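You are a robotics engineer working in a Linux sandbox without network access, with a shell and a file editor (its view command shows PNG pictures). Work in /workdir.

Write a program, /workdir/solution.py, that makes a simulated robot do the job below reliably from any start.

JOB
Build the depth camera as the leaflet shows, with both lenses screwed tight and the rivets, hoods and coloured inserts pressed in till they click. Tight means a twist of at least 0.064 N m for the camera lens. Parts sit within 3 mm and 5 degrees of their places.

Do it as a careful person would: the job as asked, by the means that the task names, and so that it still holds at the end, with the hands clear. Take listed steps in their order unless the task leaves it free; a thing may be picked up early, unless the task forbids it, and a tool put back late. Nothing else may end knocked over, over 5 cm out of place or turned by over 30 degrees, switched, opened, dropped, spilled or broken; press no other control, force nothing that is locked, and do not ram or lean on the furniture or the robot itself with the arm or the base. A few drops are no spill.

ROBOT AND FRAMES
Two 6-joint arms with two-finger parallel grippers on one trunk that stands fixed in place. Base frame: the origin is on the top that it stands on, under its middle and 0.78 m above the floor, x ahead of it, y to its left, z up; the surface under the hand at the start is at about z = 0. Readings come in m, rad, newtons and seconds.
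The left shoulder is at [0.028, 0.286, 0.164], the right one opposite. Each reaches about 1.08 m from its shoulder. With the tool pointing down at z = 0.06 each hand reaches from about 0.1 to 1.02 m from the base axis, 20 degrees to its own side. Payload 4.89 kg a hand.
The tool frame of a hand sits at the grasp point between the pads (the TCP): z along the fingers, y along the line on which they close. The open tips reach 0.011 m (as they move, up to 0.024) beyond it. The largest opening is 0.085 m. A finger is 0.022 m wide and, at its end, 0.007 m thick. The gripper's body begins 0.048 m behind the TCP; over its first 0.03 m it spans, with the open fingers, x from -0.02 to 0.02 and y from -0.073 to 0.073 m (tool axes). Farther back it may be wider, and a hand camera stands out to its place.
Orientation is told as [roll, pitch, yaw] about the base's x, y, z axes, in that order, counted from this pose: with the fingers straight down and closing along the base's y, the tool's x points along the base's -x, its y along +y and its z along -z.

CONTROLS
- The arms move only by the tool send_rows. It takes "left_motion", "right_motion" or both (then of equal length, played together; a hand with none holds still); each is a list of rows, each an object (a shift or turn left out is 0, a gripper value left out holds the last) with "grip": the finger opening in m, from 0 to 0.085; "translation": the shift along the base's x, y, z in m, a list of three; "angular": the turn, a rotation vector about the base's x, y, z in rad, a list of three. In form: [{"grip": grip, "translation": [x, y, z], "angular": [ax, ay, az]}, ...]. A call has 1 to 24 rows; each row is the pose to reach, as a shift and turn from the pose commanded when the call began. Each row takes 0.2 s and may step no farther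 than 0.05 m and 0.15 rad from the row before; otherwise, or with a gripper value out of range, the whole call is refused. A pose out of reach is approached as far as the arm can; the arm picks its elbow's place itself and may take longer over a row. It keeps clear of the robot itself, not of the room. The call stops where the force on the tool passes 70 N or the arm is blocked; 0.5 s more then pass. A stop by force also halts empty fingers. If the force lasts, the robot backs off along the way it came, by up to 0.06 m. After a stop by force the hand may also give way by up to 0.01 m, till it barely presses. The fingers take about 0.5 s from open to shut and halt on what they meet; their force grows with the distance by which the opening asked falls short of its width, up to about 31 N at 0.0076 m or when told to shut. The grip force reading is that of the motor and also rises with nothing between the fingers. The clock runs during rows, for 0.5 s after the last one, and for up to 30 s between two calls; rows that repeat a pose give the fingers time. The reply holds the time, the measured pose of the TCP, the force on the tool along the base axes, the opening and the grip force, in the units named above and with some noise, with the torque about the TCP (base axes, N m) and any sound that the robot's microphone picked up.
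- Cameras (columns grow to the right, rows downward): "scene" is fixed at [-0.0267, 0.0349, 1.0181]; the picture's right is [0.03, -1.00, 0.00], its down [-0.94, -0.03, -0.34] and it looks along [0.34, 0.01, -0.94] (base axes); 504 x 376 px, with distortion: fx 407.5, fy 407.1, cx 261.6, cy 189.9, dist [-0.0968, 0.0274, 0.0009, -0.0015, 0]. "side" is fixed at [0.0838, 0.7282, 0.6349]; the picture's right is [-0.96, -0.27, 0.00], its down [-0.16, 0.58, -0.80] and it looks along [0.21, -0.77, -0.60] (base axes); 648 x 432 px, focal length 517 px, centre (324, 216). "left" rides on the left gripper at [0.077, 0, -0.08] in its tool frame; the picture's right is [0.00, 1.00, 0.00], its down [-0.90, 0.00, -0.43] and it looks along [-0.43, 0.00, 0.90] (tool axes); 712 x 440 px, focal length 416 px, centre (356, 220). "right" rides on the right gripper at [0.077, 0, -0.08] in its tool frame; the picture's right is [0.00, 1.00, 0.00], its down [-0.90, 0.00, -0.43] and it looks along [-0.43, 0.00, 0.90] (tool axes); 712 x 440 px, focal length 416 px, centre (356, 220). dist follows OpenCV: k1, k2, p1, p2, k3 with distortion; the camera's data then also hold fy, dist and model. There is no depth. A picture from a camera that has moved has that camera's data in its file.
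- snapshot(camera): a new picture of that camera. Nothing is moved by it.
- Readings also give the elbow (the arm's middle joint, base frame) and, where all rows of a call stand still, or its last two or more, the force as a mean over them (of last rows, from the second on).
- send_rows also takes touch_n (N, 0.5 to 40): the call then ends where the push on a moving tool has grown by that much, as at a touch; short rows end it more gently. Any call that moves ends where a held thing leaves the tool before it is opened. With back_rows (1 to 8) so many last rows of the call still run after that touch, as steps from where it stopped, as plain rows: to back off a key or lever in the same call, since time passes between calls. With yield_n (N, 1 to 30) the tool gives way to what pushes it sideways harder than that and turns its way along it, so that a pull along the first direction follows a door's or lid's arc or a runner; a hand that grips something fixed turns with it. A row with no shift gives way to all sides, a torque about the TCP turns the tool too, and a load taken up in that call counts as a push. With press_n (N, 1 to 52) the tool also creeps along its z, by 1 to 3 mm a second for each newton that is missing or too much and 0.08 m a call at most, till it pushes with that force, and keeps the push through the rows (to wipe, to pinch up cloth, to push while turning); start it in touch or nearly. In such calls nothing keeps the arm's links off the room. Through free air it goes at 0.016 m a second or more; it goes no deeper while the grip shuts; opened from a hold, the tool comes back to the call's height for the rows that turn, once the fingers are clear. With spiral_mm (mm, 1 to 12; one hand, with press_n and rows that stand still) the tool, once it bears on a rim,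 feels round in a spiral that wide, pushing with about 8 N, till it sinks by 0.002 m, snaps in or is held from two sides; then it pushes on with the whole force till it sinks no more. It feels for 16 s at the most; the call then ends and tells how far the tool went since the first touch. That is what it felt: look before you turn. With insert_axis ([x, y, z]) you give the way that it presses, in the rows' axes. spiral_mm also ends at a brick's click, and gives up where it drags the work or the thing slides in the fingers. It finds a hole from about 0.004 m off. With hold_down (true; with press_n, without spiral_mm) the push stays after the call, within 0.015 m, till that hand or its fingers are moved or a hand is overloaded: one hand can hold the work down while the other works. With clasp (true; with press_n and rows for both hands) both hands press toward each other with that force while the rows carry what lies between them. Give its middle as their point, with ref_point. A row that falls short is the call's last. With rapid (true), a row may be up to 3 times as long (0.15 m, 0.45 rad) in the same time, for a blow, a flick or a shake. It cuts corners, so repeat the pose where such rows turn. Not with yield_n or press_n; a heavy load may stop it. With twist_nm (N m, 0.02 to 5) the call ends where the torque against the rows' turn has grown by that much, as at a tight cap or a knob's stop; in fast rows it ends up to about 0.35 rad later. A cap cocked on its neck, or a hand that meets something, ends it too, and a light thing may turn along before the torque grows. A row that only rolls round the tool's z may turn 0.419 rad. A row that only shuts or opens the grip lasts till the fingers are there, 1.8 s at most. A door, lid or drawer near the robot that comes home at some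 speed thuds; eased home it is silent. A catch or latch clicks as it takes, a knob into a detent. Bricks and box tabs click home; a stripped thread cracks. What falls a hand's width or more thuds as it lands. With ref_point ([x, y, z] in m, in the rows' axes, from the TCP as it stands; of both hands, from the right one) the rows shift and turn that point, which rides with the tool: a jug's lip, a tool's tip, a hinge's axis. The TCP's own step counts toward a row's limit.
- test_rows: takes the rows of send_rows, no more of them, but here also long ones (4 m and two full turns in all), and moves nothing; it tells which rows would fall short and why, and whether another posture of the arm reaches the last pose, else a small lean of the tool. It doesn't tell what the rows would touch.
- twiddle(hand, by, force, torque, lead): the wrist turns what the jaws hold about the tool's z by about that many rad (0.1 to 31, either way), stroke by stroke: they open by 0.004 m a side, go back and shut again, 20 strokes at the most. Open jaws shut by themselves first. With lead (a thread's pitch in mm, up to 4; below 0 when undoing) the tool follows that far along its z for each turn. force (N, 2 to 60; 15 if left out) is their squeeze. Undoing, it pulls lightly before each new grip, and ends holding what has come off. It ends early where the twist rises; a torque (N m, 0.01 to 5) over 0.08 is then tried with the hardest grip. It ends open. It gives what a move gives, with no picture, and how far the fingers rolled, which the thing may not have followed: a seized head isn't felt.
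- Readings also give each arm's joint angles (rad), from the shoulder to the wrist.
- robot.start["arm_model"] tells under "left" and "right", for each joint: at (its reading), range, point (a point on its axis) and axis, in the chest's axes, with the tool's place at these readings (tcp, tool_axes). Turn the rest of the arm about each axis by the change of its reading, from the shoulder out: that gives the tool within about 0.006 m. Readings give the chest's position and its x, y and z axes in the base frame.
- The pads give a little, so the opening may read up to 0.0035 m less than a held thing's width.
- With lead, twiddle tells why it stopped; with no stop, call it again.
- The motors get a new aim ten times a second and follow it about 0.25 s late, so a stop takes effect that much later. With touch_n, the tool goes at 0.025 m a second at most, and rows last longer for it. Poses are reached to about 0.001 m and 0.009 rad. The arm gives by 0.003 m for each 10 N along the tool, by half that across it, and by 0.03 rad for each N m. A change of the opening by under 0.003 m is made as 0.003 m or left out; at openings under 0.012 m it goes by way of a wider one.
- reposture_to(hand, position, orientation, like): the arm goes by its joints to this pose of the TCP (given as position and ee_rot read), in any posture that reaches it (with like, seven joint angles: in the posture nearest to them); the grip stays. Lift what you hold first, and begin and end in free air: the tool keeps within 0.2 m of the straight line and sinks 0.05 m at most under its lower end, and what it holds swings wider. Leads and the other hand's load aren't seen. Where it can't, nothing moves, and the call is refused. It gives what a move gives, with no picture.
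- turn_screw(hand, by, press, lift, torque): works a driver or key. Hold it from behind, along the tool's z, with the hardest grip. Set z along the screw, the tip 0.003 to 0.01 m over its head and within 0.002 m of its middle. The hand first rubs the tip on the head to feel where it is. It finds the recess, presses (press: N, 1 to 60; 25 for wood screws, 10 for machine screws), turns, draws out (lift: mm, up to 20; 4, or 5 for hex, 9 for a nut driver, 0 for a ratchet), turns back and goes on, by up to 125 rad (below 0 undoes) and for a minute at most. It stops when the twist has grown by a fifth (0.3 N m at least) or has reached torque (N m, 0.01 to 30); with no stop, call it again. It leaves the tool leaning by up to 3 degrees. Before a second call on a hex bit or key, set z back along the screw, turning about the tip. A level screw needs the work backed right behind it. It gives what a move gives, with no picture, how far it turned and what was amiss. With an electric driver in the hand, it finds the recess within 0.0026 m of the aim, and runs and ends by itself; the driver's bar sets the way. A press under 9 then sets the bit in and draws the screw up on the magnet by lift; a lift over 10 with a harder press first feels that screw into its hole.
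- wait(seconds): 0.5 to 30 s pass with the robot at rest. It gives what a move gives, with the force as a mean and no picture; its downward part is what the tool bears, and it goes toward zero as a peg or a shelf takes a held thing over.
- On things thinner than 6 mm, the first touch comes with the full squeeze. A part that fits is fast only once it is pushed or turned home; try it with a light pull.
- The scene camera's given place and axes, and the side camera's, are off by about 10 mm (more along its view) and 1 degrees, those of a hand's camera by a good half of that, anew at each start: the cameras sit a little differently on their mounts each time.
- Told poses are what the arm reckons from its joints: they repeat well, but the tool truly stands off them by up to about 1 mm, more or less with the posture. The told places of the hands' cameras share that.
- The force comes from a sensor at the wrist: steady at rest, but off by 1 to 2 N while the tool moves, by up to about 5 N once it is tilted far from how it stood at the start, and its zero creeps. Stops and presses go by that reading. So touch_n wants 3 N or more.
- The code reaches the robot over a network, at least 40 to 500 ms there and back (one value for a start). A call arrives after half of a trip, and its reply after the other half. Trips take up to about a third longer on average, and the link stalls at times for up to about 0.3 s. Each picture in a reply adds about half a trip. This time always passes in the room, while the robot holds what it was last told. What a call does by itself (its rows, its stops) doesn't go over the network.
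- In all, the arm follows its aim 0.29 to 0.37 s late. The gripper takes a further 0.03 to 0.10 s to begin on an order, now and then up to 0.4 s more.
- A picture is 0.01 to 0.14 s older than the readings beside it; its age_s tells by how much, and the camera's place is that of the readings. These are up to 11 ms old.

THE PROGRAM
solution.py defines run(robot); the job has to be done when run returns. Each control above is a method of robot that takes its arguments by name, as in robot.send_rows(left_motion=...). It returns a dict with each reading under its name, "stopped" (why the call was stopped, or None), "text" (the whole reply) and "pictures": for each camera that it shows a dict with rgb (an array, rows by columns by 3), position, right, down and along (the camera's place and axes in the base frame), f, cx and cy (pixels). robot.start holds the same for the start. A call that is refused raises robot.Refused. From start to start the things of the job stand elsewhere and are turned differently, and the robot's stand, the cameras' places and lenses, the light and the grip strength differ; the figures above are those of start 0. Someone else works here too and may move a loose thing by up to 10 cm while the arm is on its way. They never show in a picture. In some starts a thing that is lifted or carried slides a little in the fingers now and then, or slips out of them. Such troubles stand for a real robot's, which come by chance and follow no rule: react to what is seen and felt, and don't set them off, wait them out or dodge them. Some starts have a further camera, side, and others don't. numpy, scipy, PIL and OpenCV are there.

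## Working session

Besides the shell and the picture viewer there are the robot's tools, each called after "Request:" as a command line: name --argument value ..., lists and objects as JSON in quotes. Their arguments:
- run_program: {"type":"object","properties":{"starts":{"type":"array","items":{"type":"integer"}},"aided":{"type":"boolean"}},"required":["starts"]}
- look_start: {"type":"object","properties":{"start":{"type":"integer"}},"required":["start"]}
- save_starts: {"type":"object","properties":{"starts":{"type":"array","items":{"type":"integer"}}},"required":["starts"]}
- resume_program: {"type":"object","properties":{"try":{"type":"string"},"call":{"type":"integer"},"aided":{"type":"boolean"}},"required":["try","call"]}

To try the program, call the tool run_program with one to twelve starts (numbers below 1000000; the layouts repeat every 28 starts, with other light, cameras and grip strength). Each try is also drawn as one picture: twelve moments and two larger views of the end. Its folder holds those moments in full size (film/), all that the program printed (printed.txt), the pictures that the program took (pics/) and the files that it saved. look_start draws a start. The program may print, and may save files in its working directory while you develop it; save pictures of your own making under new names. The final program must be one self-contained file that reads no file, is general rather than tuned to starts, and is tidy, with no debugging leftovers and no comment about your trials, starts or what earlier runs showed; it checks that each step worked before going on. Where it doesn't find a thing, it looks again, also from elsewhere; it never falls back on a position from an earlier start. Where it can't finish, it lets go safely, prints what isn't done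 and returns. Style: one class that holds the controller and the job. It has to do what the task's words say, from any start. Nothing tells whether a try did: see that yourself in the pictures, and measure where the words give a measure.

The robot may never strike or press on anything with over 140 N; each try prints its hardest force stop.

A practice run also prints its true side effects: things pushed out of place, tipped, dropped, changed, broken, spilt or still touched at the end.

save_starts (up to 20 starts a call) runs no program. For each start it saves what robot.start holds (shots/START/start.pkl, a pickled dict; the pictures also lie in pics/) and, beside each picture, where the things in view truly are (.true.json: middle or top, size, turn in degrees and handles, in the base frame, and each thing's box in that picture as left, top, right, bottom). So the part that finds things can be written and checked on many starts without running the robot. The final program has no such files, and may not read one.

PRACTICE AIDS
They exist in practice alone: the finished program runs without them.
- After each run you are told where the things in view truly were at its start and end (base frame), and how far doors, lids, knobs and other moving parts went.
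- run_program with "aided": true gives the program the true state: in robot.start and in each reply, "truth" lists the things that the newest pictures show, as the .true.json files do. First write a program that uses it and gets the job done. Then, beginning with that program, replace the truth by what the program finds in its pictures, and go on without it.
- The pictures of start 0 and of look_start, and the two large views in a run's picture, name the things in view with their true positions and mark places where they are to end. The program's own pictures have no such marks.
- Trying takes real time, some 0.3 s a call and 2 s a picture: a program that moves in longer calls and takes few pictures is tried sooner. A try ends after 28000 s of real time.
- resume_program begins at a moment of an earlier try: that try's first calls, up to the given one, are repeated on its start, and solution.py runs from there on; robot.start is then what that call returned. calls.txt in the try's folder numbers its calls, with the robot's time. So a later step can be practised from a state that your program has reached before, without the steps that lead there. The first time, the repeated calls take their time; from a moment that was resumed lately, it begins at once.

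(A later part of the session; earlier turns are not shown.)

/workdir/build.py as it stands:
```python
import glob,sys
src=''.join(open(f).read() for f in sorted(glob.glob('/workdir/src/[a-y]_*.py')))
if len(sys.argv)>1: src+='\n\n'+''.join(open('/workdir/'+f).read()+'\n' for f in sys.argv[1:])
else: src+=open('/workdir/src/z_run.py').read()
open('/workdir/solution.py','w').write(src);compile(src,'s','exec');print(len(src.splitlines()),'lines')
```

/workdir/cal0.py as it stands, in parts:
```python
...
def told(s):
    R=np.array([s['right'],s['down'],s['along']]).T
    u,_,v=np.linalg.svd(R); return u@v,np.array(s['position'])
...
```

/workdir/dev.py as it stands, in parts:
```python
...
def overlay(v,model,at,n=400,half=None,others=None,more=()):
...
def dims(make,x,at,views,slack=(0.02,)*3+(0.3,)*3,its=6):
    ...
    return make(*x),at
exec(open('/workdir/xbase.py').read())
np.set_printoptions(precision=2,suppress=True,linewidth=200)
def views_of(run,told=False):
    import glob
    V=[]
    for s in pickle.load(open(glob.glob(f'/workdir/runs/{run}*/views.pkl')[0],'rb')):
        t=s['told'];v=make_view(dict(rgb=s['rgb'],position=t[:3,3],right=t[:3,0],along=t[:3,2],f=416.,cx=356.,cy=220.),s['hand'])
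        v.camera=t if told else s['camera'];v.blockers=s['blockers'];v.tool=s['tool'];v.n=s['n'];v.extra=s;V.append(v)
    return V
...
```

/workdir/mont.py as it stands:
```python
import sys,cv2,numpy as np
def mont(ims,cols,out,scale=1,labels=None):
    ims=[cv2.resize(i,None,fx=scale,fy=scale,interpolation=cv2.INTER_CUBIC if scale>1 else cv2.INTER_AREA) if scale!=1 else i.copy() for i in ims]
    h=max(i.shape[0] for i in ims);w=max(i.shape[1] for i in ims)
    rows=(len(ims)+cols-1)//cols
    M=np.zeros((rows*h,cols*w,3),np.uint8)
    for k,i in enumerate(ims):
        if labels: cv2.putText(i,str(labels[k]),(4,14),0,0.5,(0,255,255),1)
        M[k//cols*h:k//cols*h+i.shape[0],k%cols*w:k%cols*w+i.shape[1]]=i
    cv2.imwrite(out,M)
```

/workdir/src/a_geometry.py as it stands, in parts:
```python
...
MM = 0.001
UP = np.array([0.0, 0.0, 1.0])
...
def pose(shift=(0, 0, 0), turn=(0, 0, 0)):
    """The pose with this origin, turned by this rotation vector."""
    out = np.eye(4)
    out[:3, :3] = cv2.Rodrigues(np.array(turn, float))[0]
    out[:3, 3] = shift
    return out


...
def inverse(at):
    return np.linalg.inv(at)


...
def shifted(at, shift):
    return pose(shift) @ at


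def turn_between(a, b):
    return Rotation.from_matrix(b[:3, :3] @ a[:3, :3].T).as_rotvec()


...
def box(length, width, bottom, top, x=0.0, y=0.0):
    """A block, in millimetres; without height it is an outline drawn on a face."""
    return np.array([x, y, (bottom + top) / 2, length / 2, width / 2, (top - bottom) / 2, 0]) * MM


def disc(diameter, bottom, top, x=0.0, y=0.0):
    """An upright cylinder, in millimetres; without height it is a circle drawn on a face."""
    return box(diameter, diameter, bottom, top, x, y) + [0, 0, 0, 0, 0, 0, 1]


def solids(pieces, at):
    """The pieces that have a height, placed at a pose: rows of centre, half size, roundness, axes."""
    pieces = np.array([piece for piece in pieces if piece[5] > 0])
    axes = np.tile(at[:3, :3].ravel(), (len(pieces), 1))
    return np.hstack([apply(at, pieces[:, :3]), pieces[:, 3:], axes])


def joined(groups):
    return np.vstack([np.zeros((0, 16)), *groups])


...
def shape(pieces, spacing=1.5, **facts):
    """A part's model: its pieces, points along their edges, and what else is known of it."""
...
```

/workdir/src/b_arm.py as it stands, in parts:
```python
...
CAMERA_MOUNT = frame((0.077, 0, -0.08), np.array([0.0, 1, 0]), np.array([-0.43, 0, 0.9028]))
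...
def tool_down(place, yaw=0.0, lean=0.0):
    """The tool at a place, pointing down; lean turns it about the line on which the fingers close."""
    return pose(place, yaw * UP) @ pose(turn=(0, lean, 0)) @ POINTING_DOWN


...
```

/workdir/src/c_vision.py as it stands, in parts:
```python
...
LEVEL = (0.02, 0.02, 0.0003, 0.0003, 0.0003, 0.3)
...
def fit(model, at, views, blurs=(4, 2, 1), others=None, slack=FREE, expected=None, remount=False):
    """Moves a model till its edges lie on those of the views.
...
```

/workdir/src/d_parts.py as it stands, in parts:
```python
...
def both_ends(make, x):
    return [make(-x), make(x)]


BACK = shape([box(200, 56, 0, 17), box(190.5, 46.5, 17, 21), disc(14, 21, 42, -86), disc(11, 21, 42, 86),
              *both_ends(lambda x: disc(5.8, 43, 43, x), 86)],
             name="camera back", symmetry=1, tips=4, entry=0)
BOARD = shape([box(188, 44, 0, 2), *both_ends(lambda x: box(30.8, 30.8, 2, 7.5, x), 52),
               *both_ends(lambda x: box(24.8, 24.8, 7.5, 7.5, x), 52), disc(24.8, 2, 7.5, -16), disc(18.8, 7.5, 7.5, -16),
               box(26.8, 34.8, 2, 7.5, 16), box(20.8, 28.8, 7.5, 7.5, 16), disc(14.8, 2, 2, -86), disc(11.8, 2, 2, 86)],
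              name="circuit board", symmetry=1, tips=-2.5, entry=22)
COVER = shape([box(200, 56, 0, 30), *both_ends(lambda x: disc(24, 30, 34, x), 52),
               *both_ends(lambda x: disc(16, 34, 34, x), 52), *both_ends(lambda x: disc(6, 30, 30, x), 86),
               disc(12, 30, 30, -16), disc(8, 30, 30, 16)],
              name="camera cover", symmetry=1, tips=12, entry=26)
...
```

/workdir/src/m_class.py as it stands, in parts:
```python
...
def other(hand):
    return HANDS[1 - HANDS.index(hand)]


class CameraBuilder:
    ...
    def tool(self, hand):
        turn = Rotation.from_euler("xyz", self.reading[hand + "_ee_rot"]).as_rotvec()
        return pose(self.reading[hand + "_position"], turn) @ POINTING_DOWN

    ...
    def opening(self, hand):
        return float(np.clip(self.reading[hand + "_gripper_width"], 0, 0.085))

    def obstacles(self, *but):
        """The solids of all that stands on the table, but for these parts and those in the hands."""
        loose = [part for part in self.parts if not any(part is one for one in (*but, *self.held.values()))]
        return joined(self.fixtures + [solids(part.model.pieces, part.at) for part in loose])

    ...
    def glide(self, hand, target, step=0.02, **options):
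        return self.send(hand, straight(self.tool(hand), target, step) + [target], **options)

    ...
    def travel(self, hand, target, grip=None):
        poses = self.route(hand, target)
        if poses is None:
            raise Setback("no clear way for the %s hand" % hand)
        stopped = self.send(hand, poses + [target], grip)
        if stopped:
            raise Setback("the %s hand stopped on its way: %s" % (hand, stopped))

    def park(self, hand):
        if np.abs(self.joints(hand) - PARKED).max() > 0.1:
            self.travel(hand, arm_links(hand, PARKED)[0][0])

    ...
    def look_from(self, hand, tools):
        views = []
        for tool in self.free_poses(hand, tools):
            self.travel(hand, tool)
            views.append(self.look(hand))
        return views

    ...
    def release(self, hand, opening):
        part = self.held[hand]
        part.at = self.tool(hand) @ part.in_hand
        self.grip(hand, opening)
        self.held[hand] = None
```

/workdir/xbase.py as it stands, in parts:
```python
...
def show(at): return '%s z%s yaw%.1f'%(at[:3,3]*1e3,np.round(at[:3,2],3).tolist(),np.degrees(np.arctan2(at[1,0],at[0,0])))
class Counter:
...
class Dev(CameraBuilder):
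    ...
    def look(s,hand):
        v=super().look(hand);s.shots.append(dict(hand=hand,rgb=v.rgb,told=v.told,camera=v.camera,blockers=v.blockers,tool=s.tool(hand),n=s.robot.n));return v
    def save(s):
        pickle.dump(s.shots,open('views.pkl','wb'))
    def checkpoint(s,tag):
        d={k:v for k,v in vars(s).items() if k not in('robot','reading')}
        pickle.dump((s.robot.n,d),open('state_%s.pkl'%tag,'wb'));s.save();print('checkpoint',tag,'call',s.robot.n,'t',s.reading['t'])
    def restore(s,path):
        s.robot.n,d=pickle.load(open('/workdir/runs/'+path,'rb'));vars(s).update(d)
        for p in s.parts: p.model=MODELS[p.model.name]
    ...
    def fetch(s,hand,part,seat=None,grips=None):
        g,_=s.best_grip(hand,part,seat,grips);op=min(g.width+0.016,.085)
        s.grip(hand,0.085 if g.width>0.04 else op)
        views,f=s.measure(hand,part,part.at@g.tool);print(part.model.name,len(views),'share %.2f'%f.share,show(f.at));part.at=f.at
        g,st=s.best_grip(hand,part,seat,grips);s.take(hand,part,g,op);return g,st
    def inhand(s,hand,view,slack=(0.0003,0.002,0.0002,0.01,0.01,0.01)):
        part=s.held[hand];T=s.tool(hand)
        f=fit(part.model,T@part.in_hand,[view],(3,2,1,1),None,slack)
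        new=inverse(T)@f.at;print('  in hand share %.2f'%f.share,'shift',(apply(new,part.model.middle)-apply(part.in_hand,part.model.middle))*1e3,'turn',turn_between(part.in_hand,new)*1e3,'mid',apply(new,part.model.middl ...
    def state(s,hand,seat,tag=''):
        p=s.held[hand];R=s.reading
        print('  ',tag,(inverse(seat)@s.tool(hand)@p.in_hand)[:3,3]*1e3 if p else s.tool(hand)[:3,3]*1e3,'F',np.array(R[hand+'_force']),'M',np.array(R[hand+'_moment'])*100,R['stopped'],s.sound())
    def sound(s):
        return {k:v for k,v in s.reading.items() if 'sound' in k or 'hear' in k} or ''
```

Request:
run_program --starts '[0]' --aided true

```text
start 0: the program ran to its end; ended at 107 s after 63 calls; force stops 0; side effects: none; picture: runs/008_start0/film.png
truly, at the start (base frame, m): camera back middle [0.244, 0.001, 0.026], turned -20.0 degrees; circuit board middle [0.432, 0.102, 0.018], turned -90.0 degrees; image sensor middle [0.439, 0.32, 0.013], turned 7.0 degrees; image sensor middle [0.344, 0.134, 0.015], turned -56.0 degrees; dot projector middle [0.192, 0.173, 0.009], turned -90.0 degrees; heat sink middle [0.232, 0.227, 0.015], turned 136.0 degrees; camera cover middle [0.476, -0.187, 0.023], turned 88.0 degrees; push rivet middle [0.423, -0.229, 0.019], turned -28.0 degrees; camera lens middle [0.287, -0.183, 0.021], turned -105.0 degrees; lens hood middle [0.22, 0.316, 0.021], turned -153.0 degrees; push rivet middle [0.373, -0.236, 0.019], turned -25.0 degrees; camera lens middle [0.464, -0.345, 0.021], turned 53.0 degrees; lens hood middle [0.216, -0.31, 0.023], turned -29.0 degrees; projector window middle [0.326, 0.233, 0.014], turned 38.0 degrees; status lens middle [0.199, -0.183, 0.006], turned 121.0 degrees; letter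 r middle [0.641, -0.304, 0.072], turned -101.0 degrees
truly, at the end (base frame, m): camera back middle [0.336, -0.029, 0.027], turned -90.0 degrees; circuit board middle [0.432, 0.102, 0.018], turned -90.0 degrees; image sensor middle [0.438, 0.32, 0.013], turned 6.0 degrees; image sensor middle [0.344, 0.134, 0.015], turned -56.0 degrees; dot projector middle [0.192, 0.173, 0.009], turned -90.0 degrees; heat sink middle [0.232, 0.227, 0.015], turned 136.0 degrees; camera cover middle [0.476, -0.187, 0.023], turned 88.0 degrees; push rivet middle [0.423, -0.229, 0.019], turned -28.0 degrees; camera lens middle [0.287, -0.183, 0.021], turned -105.0 degrees; lens hood middle [0.22, 0.316, 0.021], turned -153.0 degrees; push rivet middle [0.373, -0.236, 0.019], turned -25.0 degrees; camera lens middle [0.464, -0.345, 0.021], turned 53.0 degrees; lens hood middle [0.216, -0.31, 0.023], turned -29.0 degrees; projector window middle [0.326, 0.233, 0.014], turned 38.0 degrees; status lens middle [0.199, -0.183, 0.006], turned 121.0 degrees; camera kit board middle [0.342, -0.018, 0.01], turned -90.0 degrees
left 4 share 0.84 [432.11 102.42  14.91] z[0.003, 0.001, 1.0] yaw-90.0 mount [-0.92 -0.37 11.8 ] [0.43 8.05 2.16] 14.047136783599854
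right 4 share 0.82 [431.66 101.74  14.14] z[0.009, 0.0, 1.0] yaw-89.8 mount [ 4.31  2.58 -5.06] [ 4.68  3.07 -1.92] 14.169412851333618
stopped in row 14 (right hand): the force on the tool changed by as much as was asked; the commanded pose now lies on the row's line, as far along as the tool got 0.0 tips 0.005665037103726848 [-0.2, 0.2, 0.7]
stopped in row 12 (right hand): the force on the tool changed by as much as was asked; the commanded pose now lies on the row's line, as far along as the tool got 0.0505 tips 0.005917810216050243 [0.1, 0.0, 0.8]
camera back 3 share 0.67 [244.65   0.34   3.91] z[-0.022, 0.007, 1.0] yaw-19.5
took camera back None 0.0561 [-0.2, -0.7, 0.5] [-0.31 -0.41  0.7 ] z[0.002, -0.001, 1.0] yaw-0.1
  in hand share 0.73 shift [ 0.13 -1.2   0.61] turn [ 9.3  -7.26 -5.63] mid [ 0.43 -0.79  2.3 ]
   down [-0.1 -0.2 -0.7] F [-0.2 -0.1 -5.3] M [ 0. -2.  2.] stopped in row 10 (right hand): the force on the tool changed by as much as was asked; the commanded pose now lies on the row's line, as far along as the tool got 
t: 77.2
left_position: [0.1822, 0.2729, 0.6285]
left_ee_rot: [-0.002, 0.004, -0.003]
left_force: [-0.3, -0.1, -0.1]
left_moment: [0.04, -0.05, 0.0]
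left_gripper_width: 0.0851
left_gripper_force: 0.0
left_joint angles: [0.098, -0.449, 0.0, 1.047, 0.597, 1.569, 0.094]
left_elbow: [-0.1239, 0.4309, 0.547]
right_position: [0.3356, -0.0302, 0.0291]
right_ee_rot: [0.007, 0.002, -1.575]
right_force: [-0.2, -0.1, -5.3]
right_moment: [0.0, -0.02, 0.02]
right_gripper_width: 0.0561
right_gripper_force: 30.6
right_joint angles: [0.672, 0.26, 0.0, 2.199, 2.466, 1.574, 2.248]
right_elbow: [0.1409, -0.3461, 0.5749]
right joints allow a turn about the tool's z of: [0.698, -5.236]
chest position: [0.0002, 0.0002, 0.1639]
chest axes: [[1.0, 0.0, -0.0001], [0.0, 1.0, 0.0], [0.0001, 0.0, 1.0]]
stopped in row 10 (right hand): the force on the tool changed by as much as was asked; the commanded pose now lies on the row's line, as far along as the tool got
checkpoint back call 63 t 106.4
```

```bash
cd /workdir && cat > t.py <<'E'
from dev import *
V=views_of('008');print(len(V));V=V[12:]
at=pose((0.3356,-0.0295,0.006),(0,0,-np.pi/2))
for v in V: r=fit(BACK,at,[v],(3,2,1,1),slack=LEVEL);print(round(r.share,2),show(r.at))
r=fit(BACK,at,V,(3,2,1,1),slack=LEVEL);at=r.at
m,at=dims(lambda l,w,h,h1,h2,lx,ly,mx,my,t2,top,d1,d2,di,e1,e2:shape([box(l,w,0,h),box(lx,ly,h,h1),box(mx,my,h1,h2),disc(d1,h2,t2,-86),disc(d2,h2,t2,86),disc(e1,t2,top,-86),disc(e2,t2,top,86),disc(di,top,top,-86),disc(di,top,top,86)]),[200,56,16,18,20,191,47,189,45,41,42.5,14,11,5.6,12,9],at,V,LEVEL)
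ims=[]
for k,x in ((0,-.08),(1,-.08),(3,.08),(4,.08),(5,-.08),(6,-.08)):
    mm=Record(**vars(m));mm.middle=np.array([x,0,.02]);ims.append(overlay(V[k],mm,at,520,half=95))
mont(ims,3,'view/a.png')
E
python t.py
```

```text
20
0.71 [336.26 -29.64   4.92] z[0.0, -0.0, 1.0] yaw-90.2
0.66 [336.44 -29.91   5.11] z[0.0, -0.0, 1.0] yaw-89.7
0.69 [335.3  -29.59   5.  ] z[-0.0, 0.0, 1.0] yaw-90.1
0.7 [336.52 -29.02   4.06] z[0.0, 0.0, 1.0] yaw-90.2
0.68 [335.96 -30.04   5.46] z[-0.0, 0.0, 1.0] yaw-90.0
0.67 [335.51 -29.36   5.3 ] z[-0.0, -0.0, 1.0] yaw-90.0
0.71 [335.34 -29.56   4.8 ] z[0.0, -0.0, 1.0] yaw-89.8
0.76 [336.14 -30.54   5.21] z[0.0, 0.0, 1.0] yaw-90.1
{'l': 199.04, 'w': 54.71, 'h': 16.51, 'h1': 18.22, 'h2': 21.02, 'lx': 191.38, 'ly': 46.93, 'mx': 188.37, 'my': 44.64, 't2': 40.77, 'top': 42.02, 'd1': 12.91, 'd2': 9.87, 'di': 5.13, 'e1': 12.67, 'e2': 9.64} share 0.72 at [335.54 -29.64   6.28] z [-0.  0.  1.]
```

View /workdir/view/a.png

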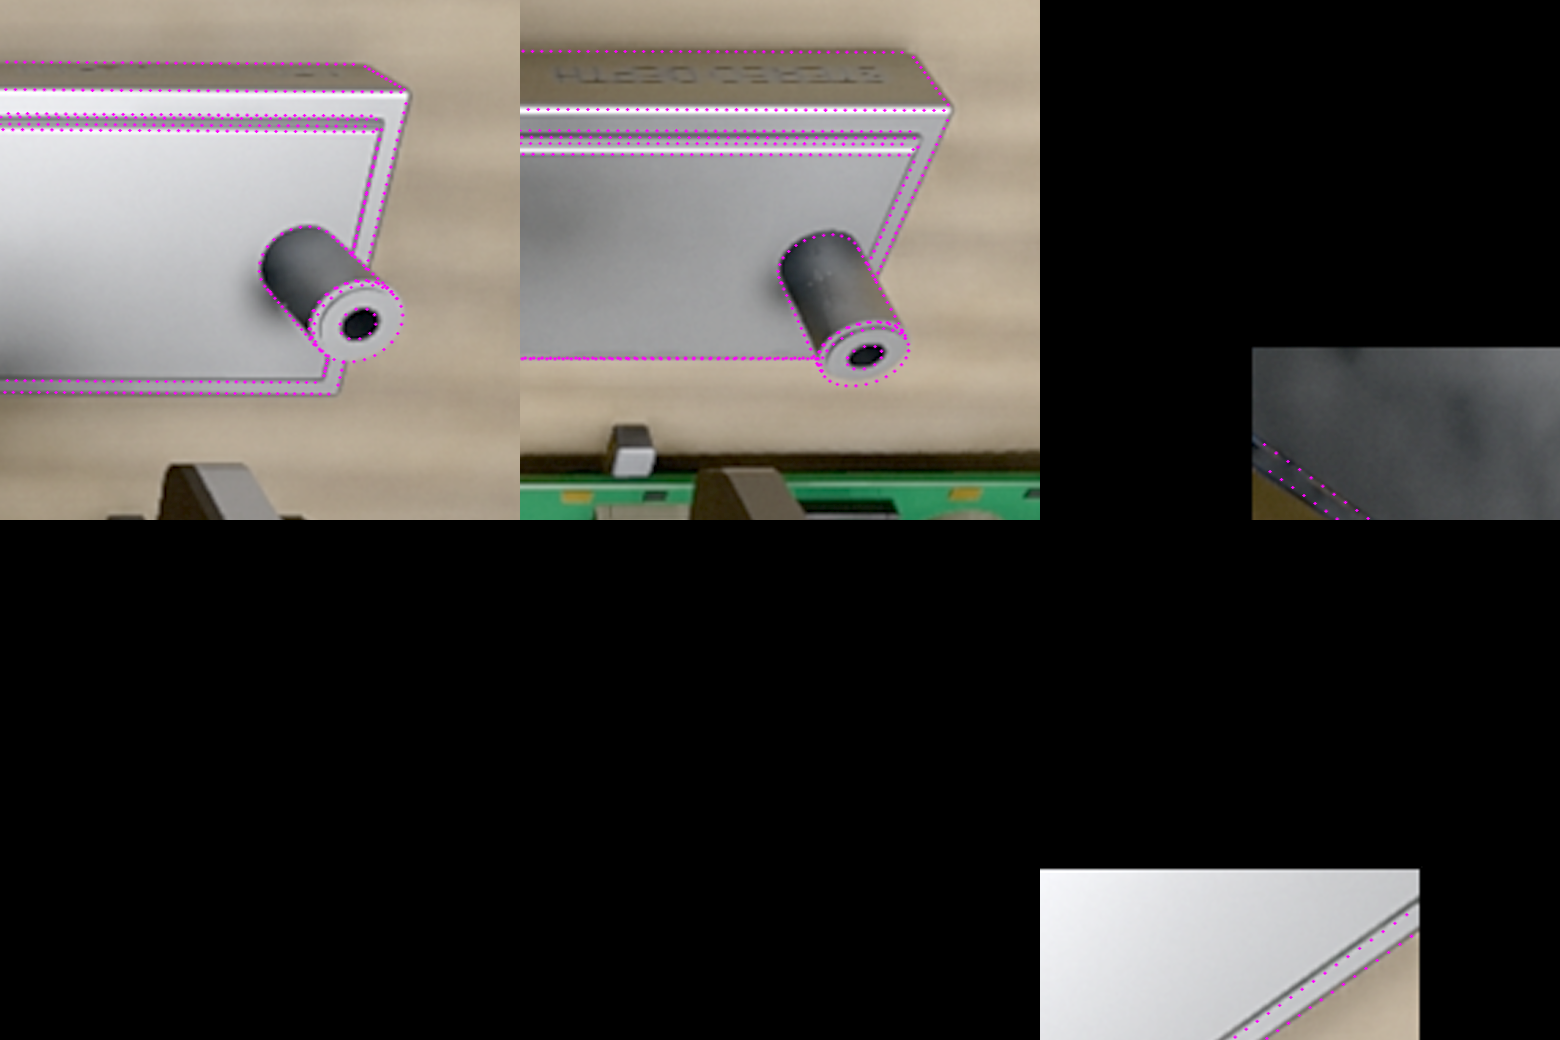

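```bash
cd /workdir && python - <<'E'
p='/workdir/src/d_parts.py';s=open(p).read()
i=s.index("BACK = ");j=s.index("BOARD = ")
s=s[:i]+'''POSTS = shape([disc(13, 21, 42.3, -86), disc(10, 21, 42.3, 86), *both_ends(lambda x: disc(5.3, 42.5, 42.5, x), 86)], 0.7)
BACK = shape([box(199.4, 55.4, 0, 16.7), box(190, 45.8, 16.7, 21), *POSTS.pieces],
             name="camera back", symmetry=1, tips=4, entry=0)
'''+s[j:]
open(p,'w').write(s)
E
cat >> xbase.py <<'E'
    def put(s,hand,part,host,x,z,turn,aside=0.06,depth=0.002,touch=4):
        m=part.model;dz={BACK.name:0,BOARD.name:21,COVER.name:17}[host.model.name]
        seat=lambda: host.at@pose((x*MM,0,(z-dz)*MM))@turn
        T=lambda up: shifted(seat()@inverse(part.in_hand),up*UP)
        up=m.entry*MM+0.025;long=m.size[0]>0.1
        offs=[(0.0,-aside,0.05*long),(0.0,aside,0.05*long)] if long else [(0,aside,0.02),(-0.025,0,0)]
        views=s.look_from(hand,[shifted(T(up+c),T(0)[:3,0]*a+T(0)[:3,1]*b) for a,b,c in offs])
        s.inhand(hand,views[-1],(0.001,0.002,0.001,0.03,0.03,0.03) if long else (0.0003,0.001,0.0003,0.01,0.01,0.01))
        for v in views: v.blockers=joined([v.blockers,solids(m.pieces,v.told@inverse(CAMERA_MOUNT)@part.in_hand)])
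        f=fit(host.model,host.at,views,(4,2,1,1),s.obstacles(host),(0.01,0.01,0.002,0.0005,0.0005,0.1));print('  host share %.2f'%f.share,show(f.at),len(views))
        if host.model is BACK:
            f=fit(POSTS,f.at,views,(2,1,1),joined([s.obstacles(host),solids(BACK.pieces[:2],f.at)]),(0.002,0.002,0.001,0.0003,0.0003,0.02));print('  posts share %.2f'%f.share,show(f.at))
        host.at=f.at
        s.travel(hand,T(m.entry*MM+0.015))
        for up in (0.007,0.003):
            s.glide(hand,T(m.entry*MM+up),0.004);print('   resid',(s.tool(hand)@part.in_hand)[:3,3]*1e3-seat()[:3,3]*1e3,turn_between(T(0),s.tool(hand))*1e3)
        s.look(hand);s.state(hand,seat(),'above')
        s.glide(hand,T(-depth),0.001,touch_n=touch);s.state(hand,seat(),'down')
        return seat()
    def letgo(s,hand,seat):
        part=s.held[hand];s.release(hand,min(0.085,s.opening(hand)+0.009));part.at=seat;part.placed=True
        s.glide(hand,shifted(s.tool(hand),0.06*UP),0.012)
        v=s.look(hand);f=fit(part.model,seat,[v],(3,2,1),s.obstacles(part),(0.0003,0.0003,0.005,0.01,0.01,0.01));print('  after share %.2f'%f.share,(inverse(seat)@f.at)[:3,3]*1e3)
    def step(s,hand,part,host,x,z,**kw):
        s.park(other(hand));dz={BACK.name:0,BOARD.name:21,COVER.name:17}[host.model.name]
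        seat=host.at@pose((x*MM,0,(z-dz)*MM));g,st=s.fetch(hand,part,seat)
        return s.put(hand,part,host,x,z,inverse(seat)@st,**kw)
E
python - <<'E'
p='/workdir/xbase.py';s=open(p).read()
s=s.replace("R['stopped'],s.sound())","(R['stopped'] or '')[:70],s.sound())")
open(p,'w').write(s)
E
cat > x5.py <<'E'
def run(robot):
    b=Dev(Counter(robot));b.restore('008_start0/state_back.pkl')
    try:
        back=b.part('camera back');board=b.part('circuit board')
        seat=b.step('right',board,back,0,21);b.letgo('right',seat)
        seat=b.step('left',b.part('image sensor',0),board,-52,23);b.letgo('left',seat)
        seat=b.step('left',b.part('image sensor',1),board,52,23);b.letgo('left',seat)
        seat=b.step('left',b.part('heat sink'),board,16,23);b.letgo('left',seat)
        b.checkpoint('sink')
    finally: b.save()
E
python build.py xbase.py x5.py; tail -3 runs/008_start0/calls.txt
```

```text
861 lines
61 103.2 s snapshot
62 106.4 s send_rows
63 106.5 s snapshot
```

Request:
resume_program --try "008_start0" --call 63 --aided true

```text
start 0: the program ran to its end; ended at 250 s after 97 calls; force stops 0; side effects: none; picture: runs/009_start0/film.png
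truly, at the start (base frame, m): camera back middle [0.244, 0.001, 0.026], turned -20.0 degrees; circuit board middle [0.432, 0.102, 0.018], turned -90.0 degrees; image sensor middle [0.439, 0.32, 0.013], turned 7.0 degrees; image sensor middle [0.344, 0.134, 0.015], turned -56.0 degrees; dot projector middle [0.192, 0.173, 0.009], turned -90.0 degrees; heat sink middle [0.232, 0.227, 0.015], turned 136.0 degrees; camera cover middle [0.476, -0.187, 0.023], turned 88.0 degrees; push rivet middle [0.423, -0.229, 0.019], turned -28.0 degrees; camera lens middle [0.287, -0.183, 0.021], turned -105.0 degrees; lens hood middle [0.22, 0.316, 0.021], turned -153.0 degrees; push rivet middle [0.373, -0.236, 0.019], turned -25.0 degrees; camera lens middle [0.464, -0.345, 0.021], turned 53.0 degrees; lens hood middle [0.216, -0.31, 0.023], turned -29.0 degrees; projector window middle [0.326, 0.233, 0.014], turned 38.0 degrees; status lens middle [0.199, -0.183, 0.006], turned 121.0 degrees; letter r middle [0.641, -0.304, 0.072], turned -101.0 degrees
truly, at the end (base frame, m): camera back middle [0.336, -0.029, 0.027], turned -90.0 degrees; circuit board middle [0.336, -0.03, 0.031], turned -90.0 degrees; image sensor middle [0.336, -0.082, 0.039], turned 89.0 degrees; image sensor middle [0.336, 0.022, 0.039], turned 0.0 degrees; dot projector middle [0.192, 0.173, 0.009], turned -90.0 degrees; heat sink middle [0.336, -0.045, 0.041], turned -89.0 degrees; camera cover middle [0.476, -0.187, 0.023], turned 88.0 degrees; push rivet middle [0.423, -0.229, 0.019], turned -28.0 degrees; camera lens middle [0.287, -0.183, 0.021], turned -105.0 degrees; lens hood middle [0.22, 0.316, 0.021], turned -154.0 degrees; push rivet middle [0.373, -0.236, 0.019], turned -25.0 degrees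; camera lens middle [0.464, -0.345, 0.021], turned 53.0 degrees; lens hood middle [0.216, -0.31, 0.023], turned -29.0 degrees; projector window middle [0.326, 0.233, 0.014], turned 38.0 degrees; status lens middle [0.199, -0.183, 0.006], turned 121.0 degrees; camera kit board middle [0.342, -0.018, 0.01], turned -90.0 degrees
0.82 [335.67 -29.14   5.88] z[0.0, 0.0, 1.0] yaw-90.0 2
  posts share 0.58 [335.87 -29.16   4.47] z[0.0, 0.0, 1.0] yaw-90.1
   resid [-0.68  0.23 28.73] [-1.58 -3.06  6.62]
   resid [ 0.44 -0.27 25.53] [-1.57  5.95 -2.38]
   above [ 0.28  0.44 25.53] F [-0.3 -0.2 -0.4] M [ 3. -4.  0.]  
   down [-0.19 -0.26  2.93] F [ 0.2 -0.4  0.8] M [ 4. -1.  1.] stopped in row 24 (right hand): the force on the tool changed by as mu 
  after share 0.75 [-0.07 -0.23  2.07]
image sensor 3 share 0.79 [344.38 134.55   7.06] z[-0.021, -0.014, 1.0] yaw-56.3
took image sensor None 0.0241 [0.0, 0.3, 0.8] [-0.11  0.03  0.08] z[-0.001, 0.0, 1.0] yaw-0.3
  in hand share 0.61 shift [-0.21 -0.4   0.22] turn [-2.79 -3.21  1.7 ] mid [-0.06 -0.43 23.02]
  host share 0.87 [336.04 -28.6   27.7 ] z[0.0, 0.0, 1.0] yaw-90.3 1
   resid [ 0.29 -0.45 12.84] [-2.    4.54 -0.34]
   resid [-0.01  0.34  7.94] [ 7.   -4.46 -2.33]
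   above [-0.02  0.34  7.94] F [-0.3  0.3  0.6] M [-4. -5.  0.]  
   down [-0.11 -0.11  1.34] F [ 0.4 -0.4  1.1] M [5. 5. 0.] stopped in row 9 (left hand): the force on the tool changed by as much 
  after share 0.67 [-0.24 -0.03  0.37]
image sensor 3 share 0.65 [439.03 317.     5.18] z[-0.064, 0.413, 0.909] yaw6.7
took image sensor None 0.0241 [0.8, 0.5, 1.9] [-0.09 -0.47 -0.36] z[0.001, 0.003, 1.0] yaw0.1
  in hand share 0.49 shift [-0.53 -0.21  0.  ] turn [ 1.42 -2.75 -6.48] mid [-0.46  0.2  23.25]
  host share 0.78 [335.46 -29.14  28.75] z[0.0, 0.0, 1.0] yaw-90.4 2
   resid [ 0.23  0.13 12.34] [ 1.11 -1.25  1.41]
   resid [ 0.04 -0.26  8.74] [ 1.1  -1.26 -7.59]
   above [-0.27 -0.03  8.74] F [0.4 0.  0.3] M [0. 5. 1.]  
   down [-0.4   0.2   0.54] F [ 0.2 -0.2  1.4] M [6. 1. 1.] stopped in row 12 (left hand): the force on the tool changed by as muc 
  after share 0.60 [-0.03 -0.26 -0.08]
heat sink 3 share 0.50 [229.66 229.6    5.35] z[0.188, -0.169, 0.967] yaw135.5
took heat sink None 0.0281 [0.4, -1.0, 0.8] [-1.36 -0.22 -0.28] z[0.008, -0.002, 1.0] yaw-0.2
  in hand share 0.39 shift [ 0.01 -0.36  0.08] turn [-0.73 -1.84  5.35] mid [ 1.19 -0.08 23.73]
  host share 0.73 [336.   -29.61  27.96] z[0.0, -0.0, 1.0] yaw-90.3 2
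   resid [ 0.53 -0.32 12.53] [2.08 0.58 1.65]
   resid [-0.57  0.68  8.83] [2.08 0.58 1.65]
   above [-0.68 -0.58  8.83] F [0.1 0.3 0.6] M [-2.  1.  0.]  
   down [0.71 0.04 1.84] F [ 0.2 -0.3  1.4] M [ 2. -5.  0.] stopped in row 10 (left hand): the force on the tool changed by as muc 
  after share 0.67 [0.21 0.08 1.07]
checkpoint sink call 160 t 249.9
```

```bash
cd /workdir && cat > x6.py <<'E'
def run(robot):
    b=Dev(Counter(robot));b.restore('008_start0/state_back.pkl');h='right'
    b.travel(h,tool_down([0.33,-0.05,0.12],-1.5))
    def seq(key,axis,steps,rows=1):
        out=[]
        for d in steps:
            T=b.tool(h);v=[0,0,0]
            R=[]
            for k in range(rows):
                v=[0,0,0];v[axis]=d*1e-3*(k+1)/rows;R.append({key:v})
            b.reading=b.robot.send_rows(right_motion=R+R[-1:]);N=b.tool(h)
            out.append(((N-T)[:3,3] if key=='translation' else turn_between(T,N))[axis]*1e3)
        print(key,axis,steps,np.round(out,1).tolist())
    seq('translation',0,[0.2]*10)
    seq('translation',0,[0.7,1.3,-2.3,3.4,-3.4,5.5,-5.5,2.6,-2.6])
    seq('translation',1,[-0.3]*8)
    seq('translation',2,[-0.3]*8)
    seq('angular',2,[2]*10)
    seq('angular',2,[13,-13,22,-22,31,-31,40,-40])
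    seq('angular',0,[13,-13,22,-22,31,-31,40,-40])
    print(b.reading['right_position'],b.reading['right_ee_rot'],b.reading['right_joint angles'],b.reading['right_moment'],list(b.reading))
E
python build.py xbase.py x6.py
```

```text
872 lines
```

Request:
resume_program --try "008_start0" --call 63

```text
start 0: the program ran to its end; ended at 180 s after 62 calls; force stops 0; side effects: none; picture: runs/010_start0/film.png
truly, at the start (base frame, m): camera back middle [0.244, 0.001, 0.026], turned -20.0 degrees; circuit board middle [0.432, 0.102, 0.018], turned -90.0 degrees; image sensor middle [0.439, 0.32, 0.013], turned 7.0 degrees; image sensor middle [0.344, 0.134, 0.015], turned -56.0 degrees; dot projector middle [0.192, 0.173, 0.009], turned -90.0 degrees; heat sink middle [0.232, 0.227, 0.015], turned 136.0 degrees; camera cover middle [0.476, -0.187, 0.023], turned 88.0 degrees; push rivet middle [0.423, -0.229, 0.019], turned -28.0 degrees; camera lens middle [0.287, -0.183, 0.021], turned -105.0 degrees; lens hood middle [0.22, 0.316, 0.021], turned -153.0 degrees; push rivet middle [0.373, -0.236, 0.019], turned -25.0 degrees; camera lens middle [0.464, -0.345, 0.021], turned 53.0 degrees; lens hood middle [0.216, -0.31, 0.023], turned -29.0 degrees; projector window middle [0.326, 0.233, 0.014], turned 38.0 degrees; status lens middle [0.199, -0.183, 0.006], turned 121.0 degrees; letter r middle [0.641, -0.304, 0.072], turned -101.0 degrees
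truly, at the end (base frame, m): camera back middle [0.336, -0.029, 0.027], turned -90.0 degrees; circuit board middle [0.432, 0.102, 0.018], turned -90.0 degrees; image sensor middle [0.438, 0.32, 0.013], turned 6.0 degrees; image sensor middle [0.344, 0.134, 0.015], turned -56.0 degrees; dot projector middle [0.192, 0.173, 0.009], turned -90.0 degrees; heat sink middle [0.232, 0.227, 0.015], turned 136.0 degrees; camera cover middle [0.476, -0.187, 0.023], turned 88.0 degrees; push rivet middle [0.423, -0.229, 0.019], turned -28.0 degrees; camera lens middle [0.287, -0.183, 0.021], turned -105.0 degrees; lens hood middle [0.22, 0.316, 0.021], turned -153.0 degrees; push rivet middle [0.373, -0.236, 0.019], turned -25.0 degrees; lens hood middle [0.216, -0.31, 0.023], turned -29.0 degrees; projector window middle [0.326, 0.233, 0.014], turned 38.0 degrees; status lens middle [0.199, -0.183, 0.006], turned 121.0 degrees; camera kit board middle [0.342, -0.018, 0.01], turned -90.0 degrees; letter m middle [0.561, -0.088, 0.03], turned -98.0 degrees
translation 0 [0.2, 0.2, 0.2, 0.2, 0.2, 0.2, 0.2, 0.2, 0.2, 0.2] [0.0, 0.0, 0.0, 0.0, 0.9, 0.0, 0.0, 0.0, 0.0, 1.0]
translation 0 [0.7, 1.3, -2.3, 3.4, -3.4, 5.5, -5.5, 2.6, -2.6] [0.0, 1.4, -1.8, 2.9, -3.0, 5.2, -5.2, 2.1, -2.1]
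translation 1 [-0.3, -0.3, -0.3, -0.3, -0.3, -0.3, -0.3, -0.3] [0.0, -1.1, 0.0, 0.0, -1.0, 0.0, 0.0, -1.1]
translation 2 [-0.3, -0.3, -0.3, -0.3, -0.3, -0.3, -0.3, -0.3] [0.0, -1.0, 0.0, 0.0, 0.0, -1.0, 0.1, 0.0]
angular 2 [2, 2, 2, 2, 2, 2, 2, 2, 2, 2] [0.0, 0.0, 0.0, 9.0, 0.0, 0.0, 0.0, 8.0, 0.0, 0.0]
angular 2 [13, -13, 22, -22, 31, -31, 40, -40] [14.0, -15.0, 24.0, -24.0, 29.0, -26.0, 37.0, -35.0]
angular 0 [13, -13, 22, -22, 31, -31, 40, -40] [9.0, -9.0, 18.1, -18.1, 26.1, -26.1, 38.5, -34.0]
[0.3322, -0.052, 0.1179] [0.003, 0.009, -1.478] [0.634, 0.042, 0.0, 2.155, 2.204, 1.566, 2.112] [0.03, 0.02, 0.0] ['stopped', 'text', 't', 'left_position', 'left_ee_rot', 'left_force', 'left_moment', 'left_gripper_width', 'left_gripper_force', 'left_joint angles', 'left_elbow', 'right_position', 'right_ee_rot', 'right_force', 'right_moment', 'right_gripper_width', 'right_gripper_force', 'right_joint angles', 'right_elbow', "right joints allow a turn about the tool's z of", 'chest position', 'chest axes', 'pictures']
```

```bash
cd /workdir && cat > x6.py <<'E'
def run(robot):
    b=Dev(Counter(robot));b.restore('008_start0/state_back.pkl');h='right'
    b.travel(h,tool_down([0.33,-0.05,0.12],-1.5));rng=np.random.default_rng(1)
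    for name,pat,kw in [('3',[3,3,0],{}),('6',[6,6,0],{}),('10',[10,10,0],{}),('4,2',[4,4,2,0],{}),('3s',[3,-3,0],{}),('2',[2,2,0,0],{})]:
        T0=b.tool(h);cum=np.zeros(6);out=[]
        for k in range(9):
            d=np.r_[rng.uniform(-.7,.7,3)*1e-3,rng.uniform(-6,6,3)*1e-3];cum+=d
            R=[{'translation':list(d[:3]+p*1e-3),'angular':list(d[3:]+p*9e-3)} for p in pat]
            b.reading=b.robot.send_rows(right_motion=R,**kw);N=b.tool(h)
            out.append((np.r_[(N-T0)[:3,3],turn_between(T0,N)]-cum)*1e3)
        out=np.array(out);print(name,'sd',out.std(0),'mean',out.mean(0),'\n   ',out[:,0],out[:,1],out[:,3])
E
python build.py xbase.py x6.py
```

```text
862 lines
```

Request:
resume_program --try "008_start0" --call 63

```text
start 0: the program crashed; ended at 133 s after 20 calls; force stops 0; side effects: none; picture: runs/011_start0/film.png
truly, at the start (base frame, m): camera back middle [0.244, 0.001, 0.026], turned -20.0 degrees; circuit board middle [0.432, 0.102, 0.018], turned -90.0 degrees; image sensor middle [0.439, 0.32, 0.013], turned 7.0 degrees; image sensor middle [0.344, 0.134, 0.015], turned -56.0 degrees; dot projector middle [0.192, 0.173, 0.009], turned -90.0 degrees; heat sink middle [0.232, 0.227, 0.015], turned 136.0 degrees; camera cover middle [0.476, -0.187, 0.023], turned 88.0 degrees; push rivet middle [0.423, -0.229, 0.019], turned -28.0 degrees; camera lens middle [0.287, -0.183, 0.021], turned -105.0 degrees; lens hood middle [0.22, 0.316, 0.021], turned -153.0 degrees; push rivet middle [0.373, -0.236, 0.019], turned -25.0 degrees; camera lens middle [0.464, -0.345, 0.021], turned 53.0 degrees; lens hood middle [0.216, -0.31, 0.023], turned -29.0 degrees; projector window middle [0.326, 0.233, 0.014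], turned 38.0 degrees; status lens middle [0.199, -0.183, 0.006], turned 121.0 degrees; letter r middle [0.641, -0.304, 0.072], turned -101.0 degrees
truly, at the end (base frame, m): camera back middle [0.336, -0.029, 0.027], turned -90.0 degrees; circuit board middle [0.432, 0.102, 0.018], turned -90.0 degrees; image sensor middle [0.438, 0.32, 0.013], turned 6.0 degrees; image sensor middle [0.344, 0.134, 0.015], turned -56.0 degrees; dot projector middle [0.192, 0.173, 0.009], turned -90.0 degrees; heat sink middle [0.232, 0.227, 0.015], turned 136.0 degrees; camera cover middle [0.476, -0.187, 0.023], turned 88.0 degrees; push rivet middle [0.423, -0.229, 0.019], turned -28.0 degrees; camera lens middle [0.287, -0.183, 0.021], turned -105.0 degrees; lens hood middle [0.22, 0.316, 0.021], turned -153.0 degrees; push rivet middle [0.373, -0.236, 0.019], turned -25.0 degrees; lens hood middle [0.216, -0.31, 0.023], turned -29.0 degrees; projector window middle [0.326, 0.233, 0.014], turned 38.0 degrees; status lens middle [0.199, -0.183, 0.006], turned 121.0 degrees; camera kit board middle [0.342, -0.018, 0.01], turned -90.0 degrees; letter m middle [0.561, -0.088, 0.03], turned -98.0 degrees
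3 sd [0.27 0.12 0.21 2.   2.2  1.37] mean [ 0.1  -0.2   0.23  0.86 -2.55 -2.29] 
    [-0.22  0.12 -0.14  0.18 -0.07 -0.09  0.05  0.32  0.72] [-0.33 -0.1  -0.01 -0.07 -0.19 -0.25 -0.39 -0.26 -0.2 ] [ 1.6   5.41  1.26  1.14 -1.14  0.55 -1.16  1.58 -1.54]
6 sd [0.37 0.19 0.18 2.44 1.44 1.55] mean [-0.32 -0.04  0.36  3.22  0.34  2.28] 
    [-0.07 -1.05 -0.85 -0.31 -0.36 -0.13  0.11  0.06 -0.26] [-0.21 -0.22  0.08  0.09  0.25 -0.24 -0.19  0.23 -0.16] [ 0.98  6.31  6.19  1.74  2.17  3.58  5.62 -1.35  3.75]
Traceback (most recent call last):
  File "solution.py", line 859, in run
    b.reading=b.robot.send_rows(right_motion=R,**kw);N=b.tool(h)
              ~~~~~~~~~~~~~~~~~^^^^^^^^^^^^^^^^^^^^^
  File "solution.py", line 774, in f
    s.n+=1;return getattr(s.r,k)(*a,**kw)
                  ~~~~~~~~~~~~~~^^^^^^^^^
Refused: row 1 steps farther than a row can; nothing moved
```

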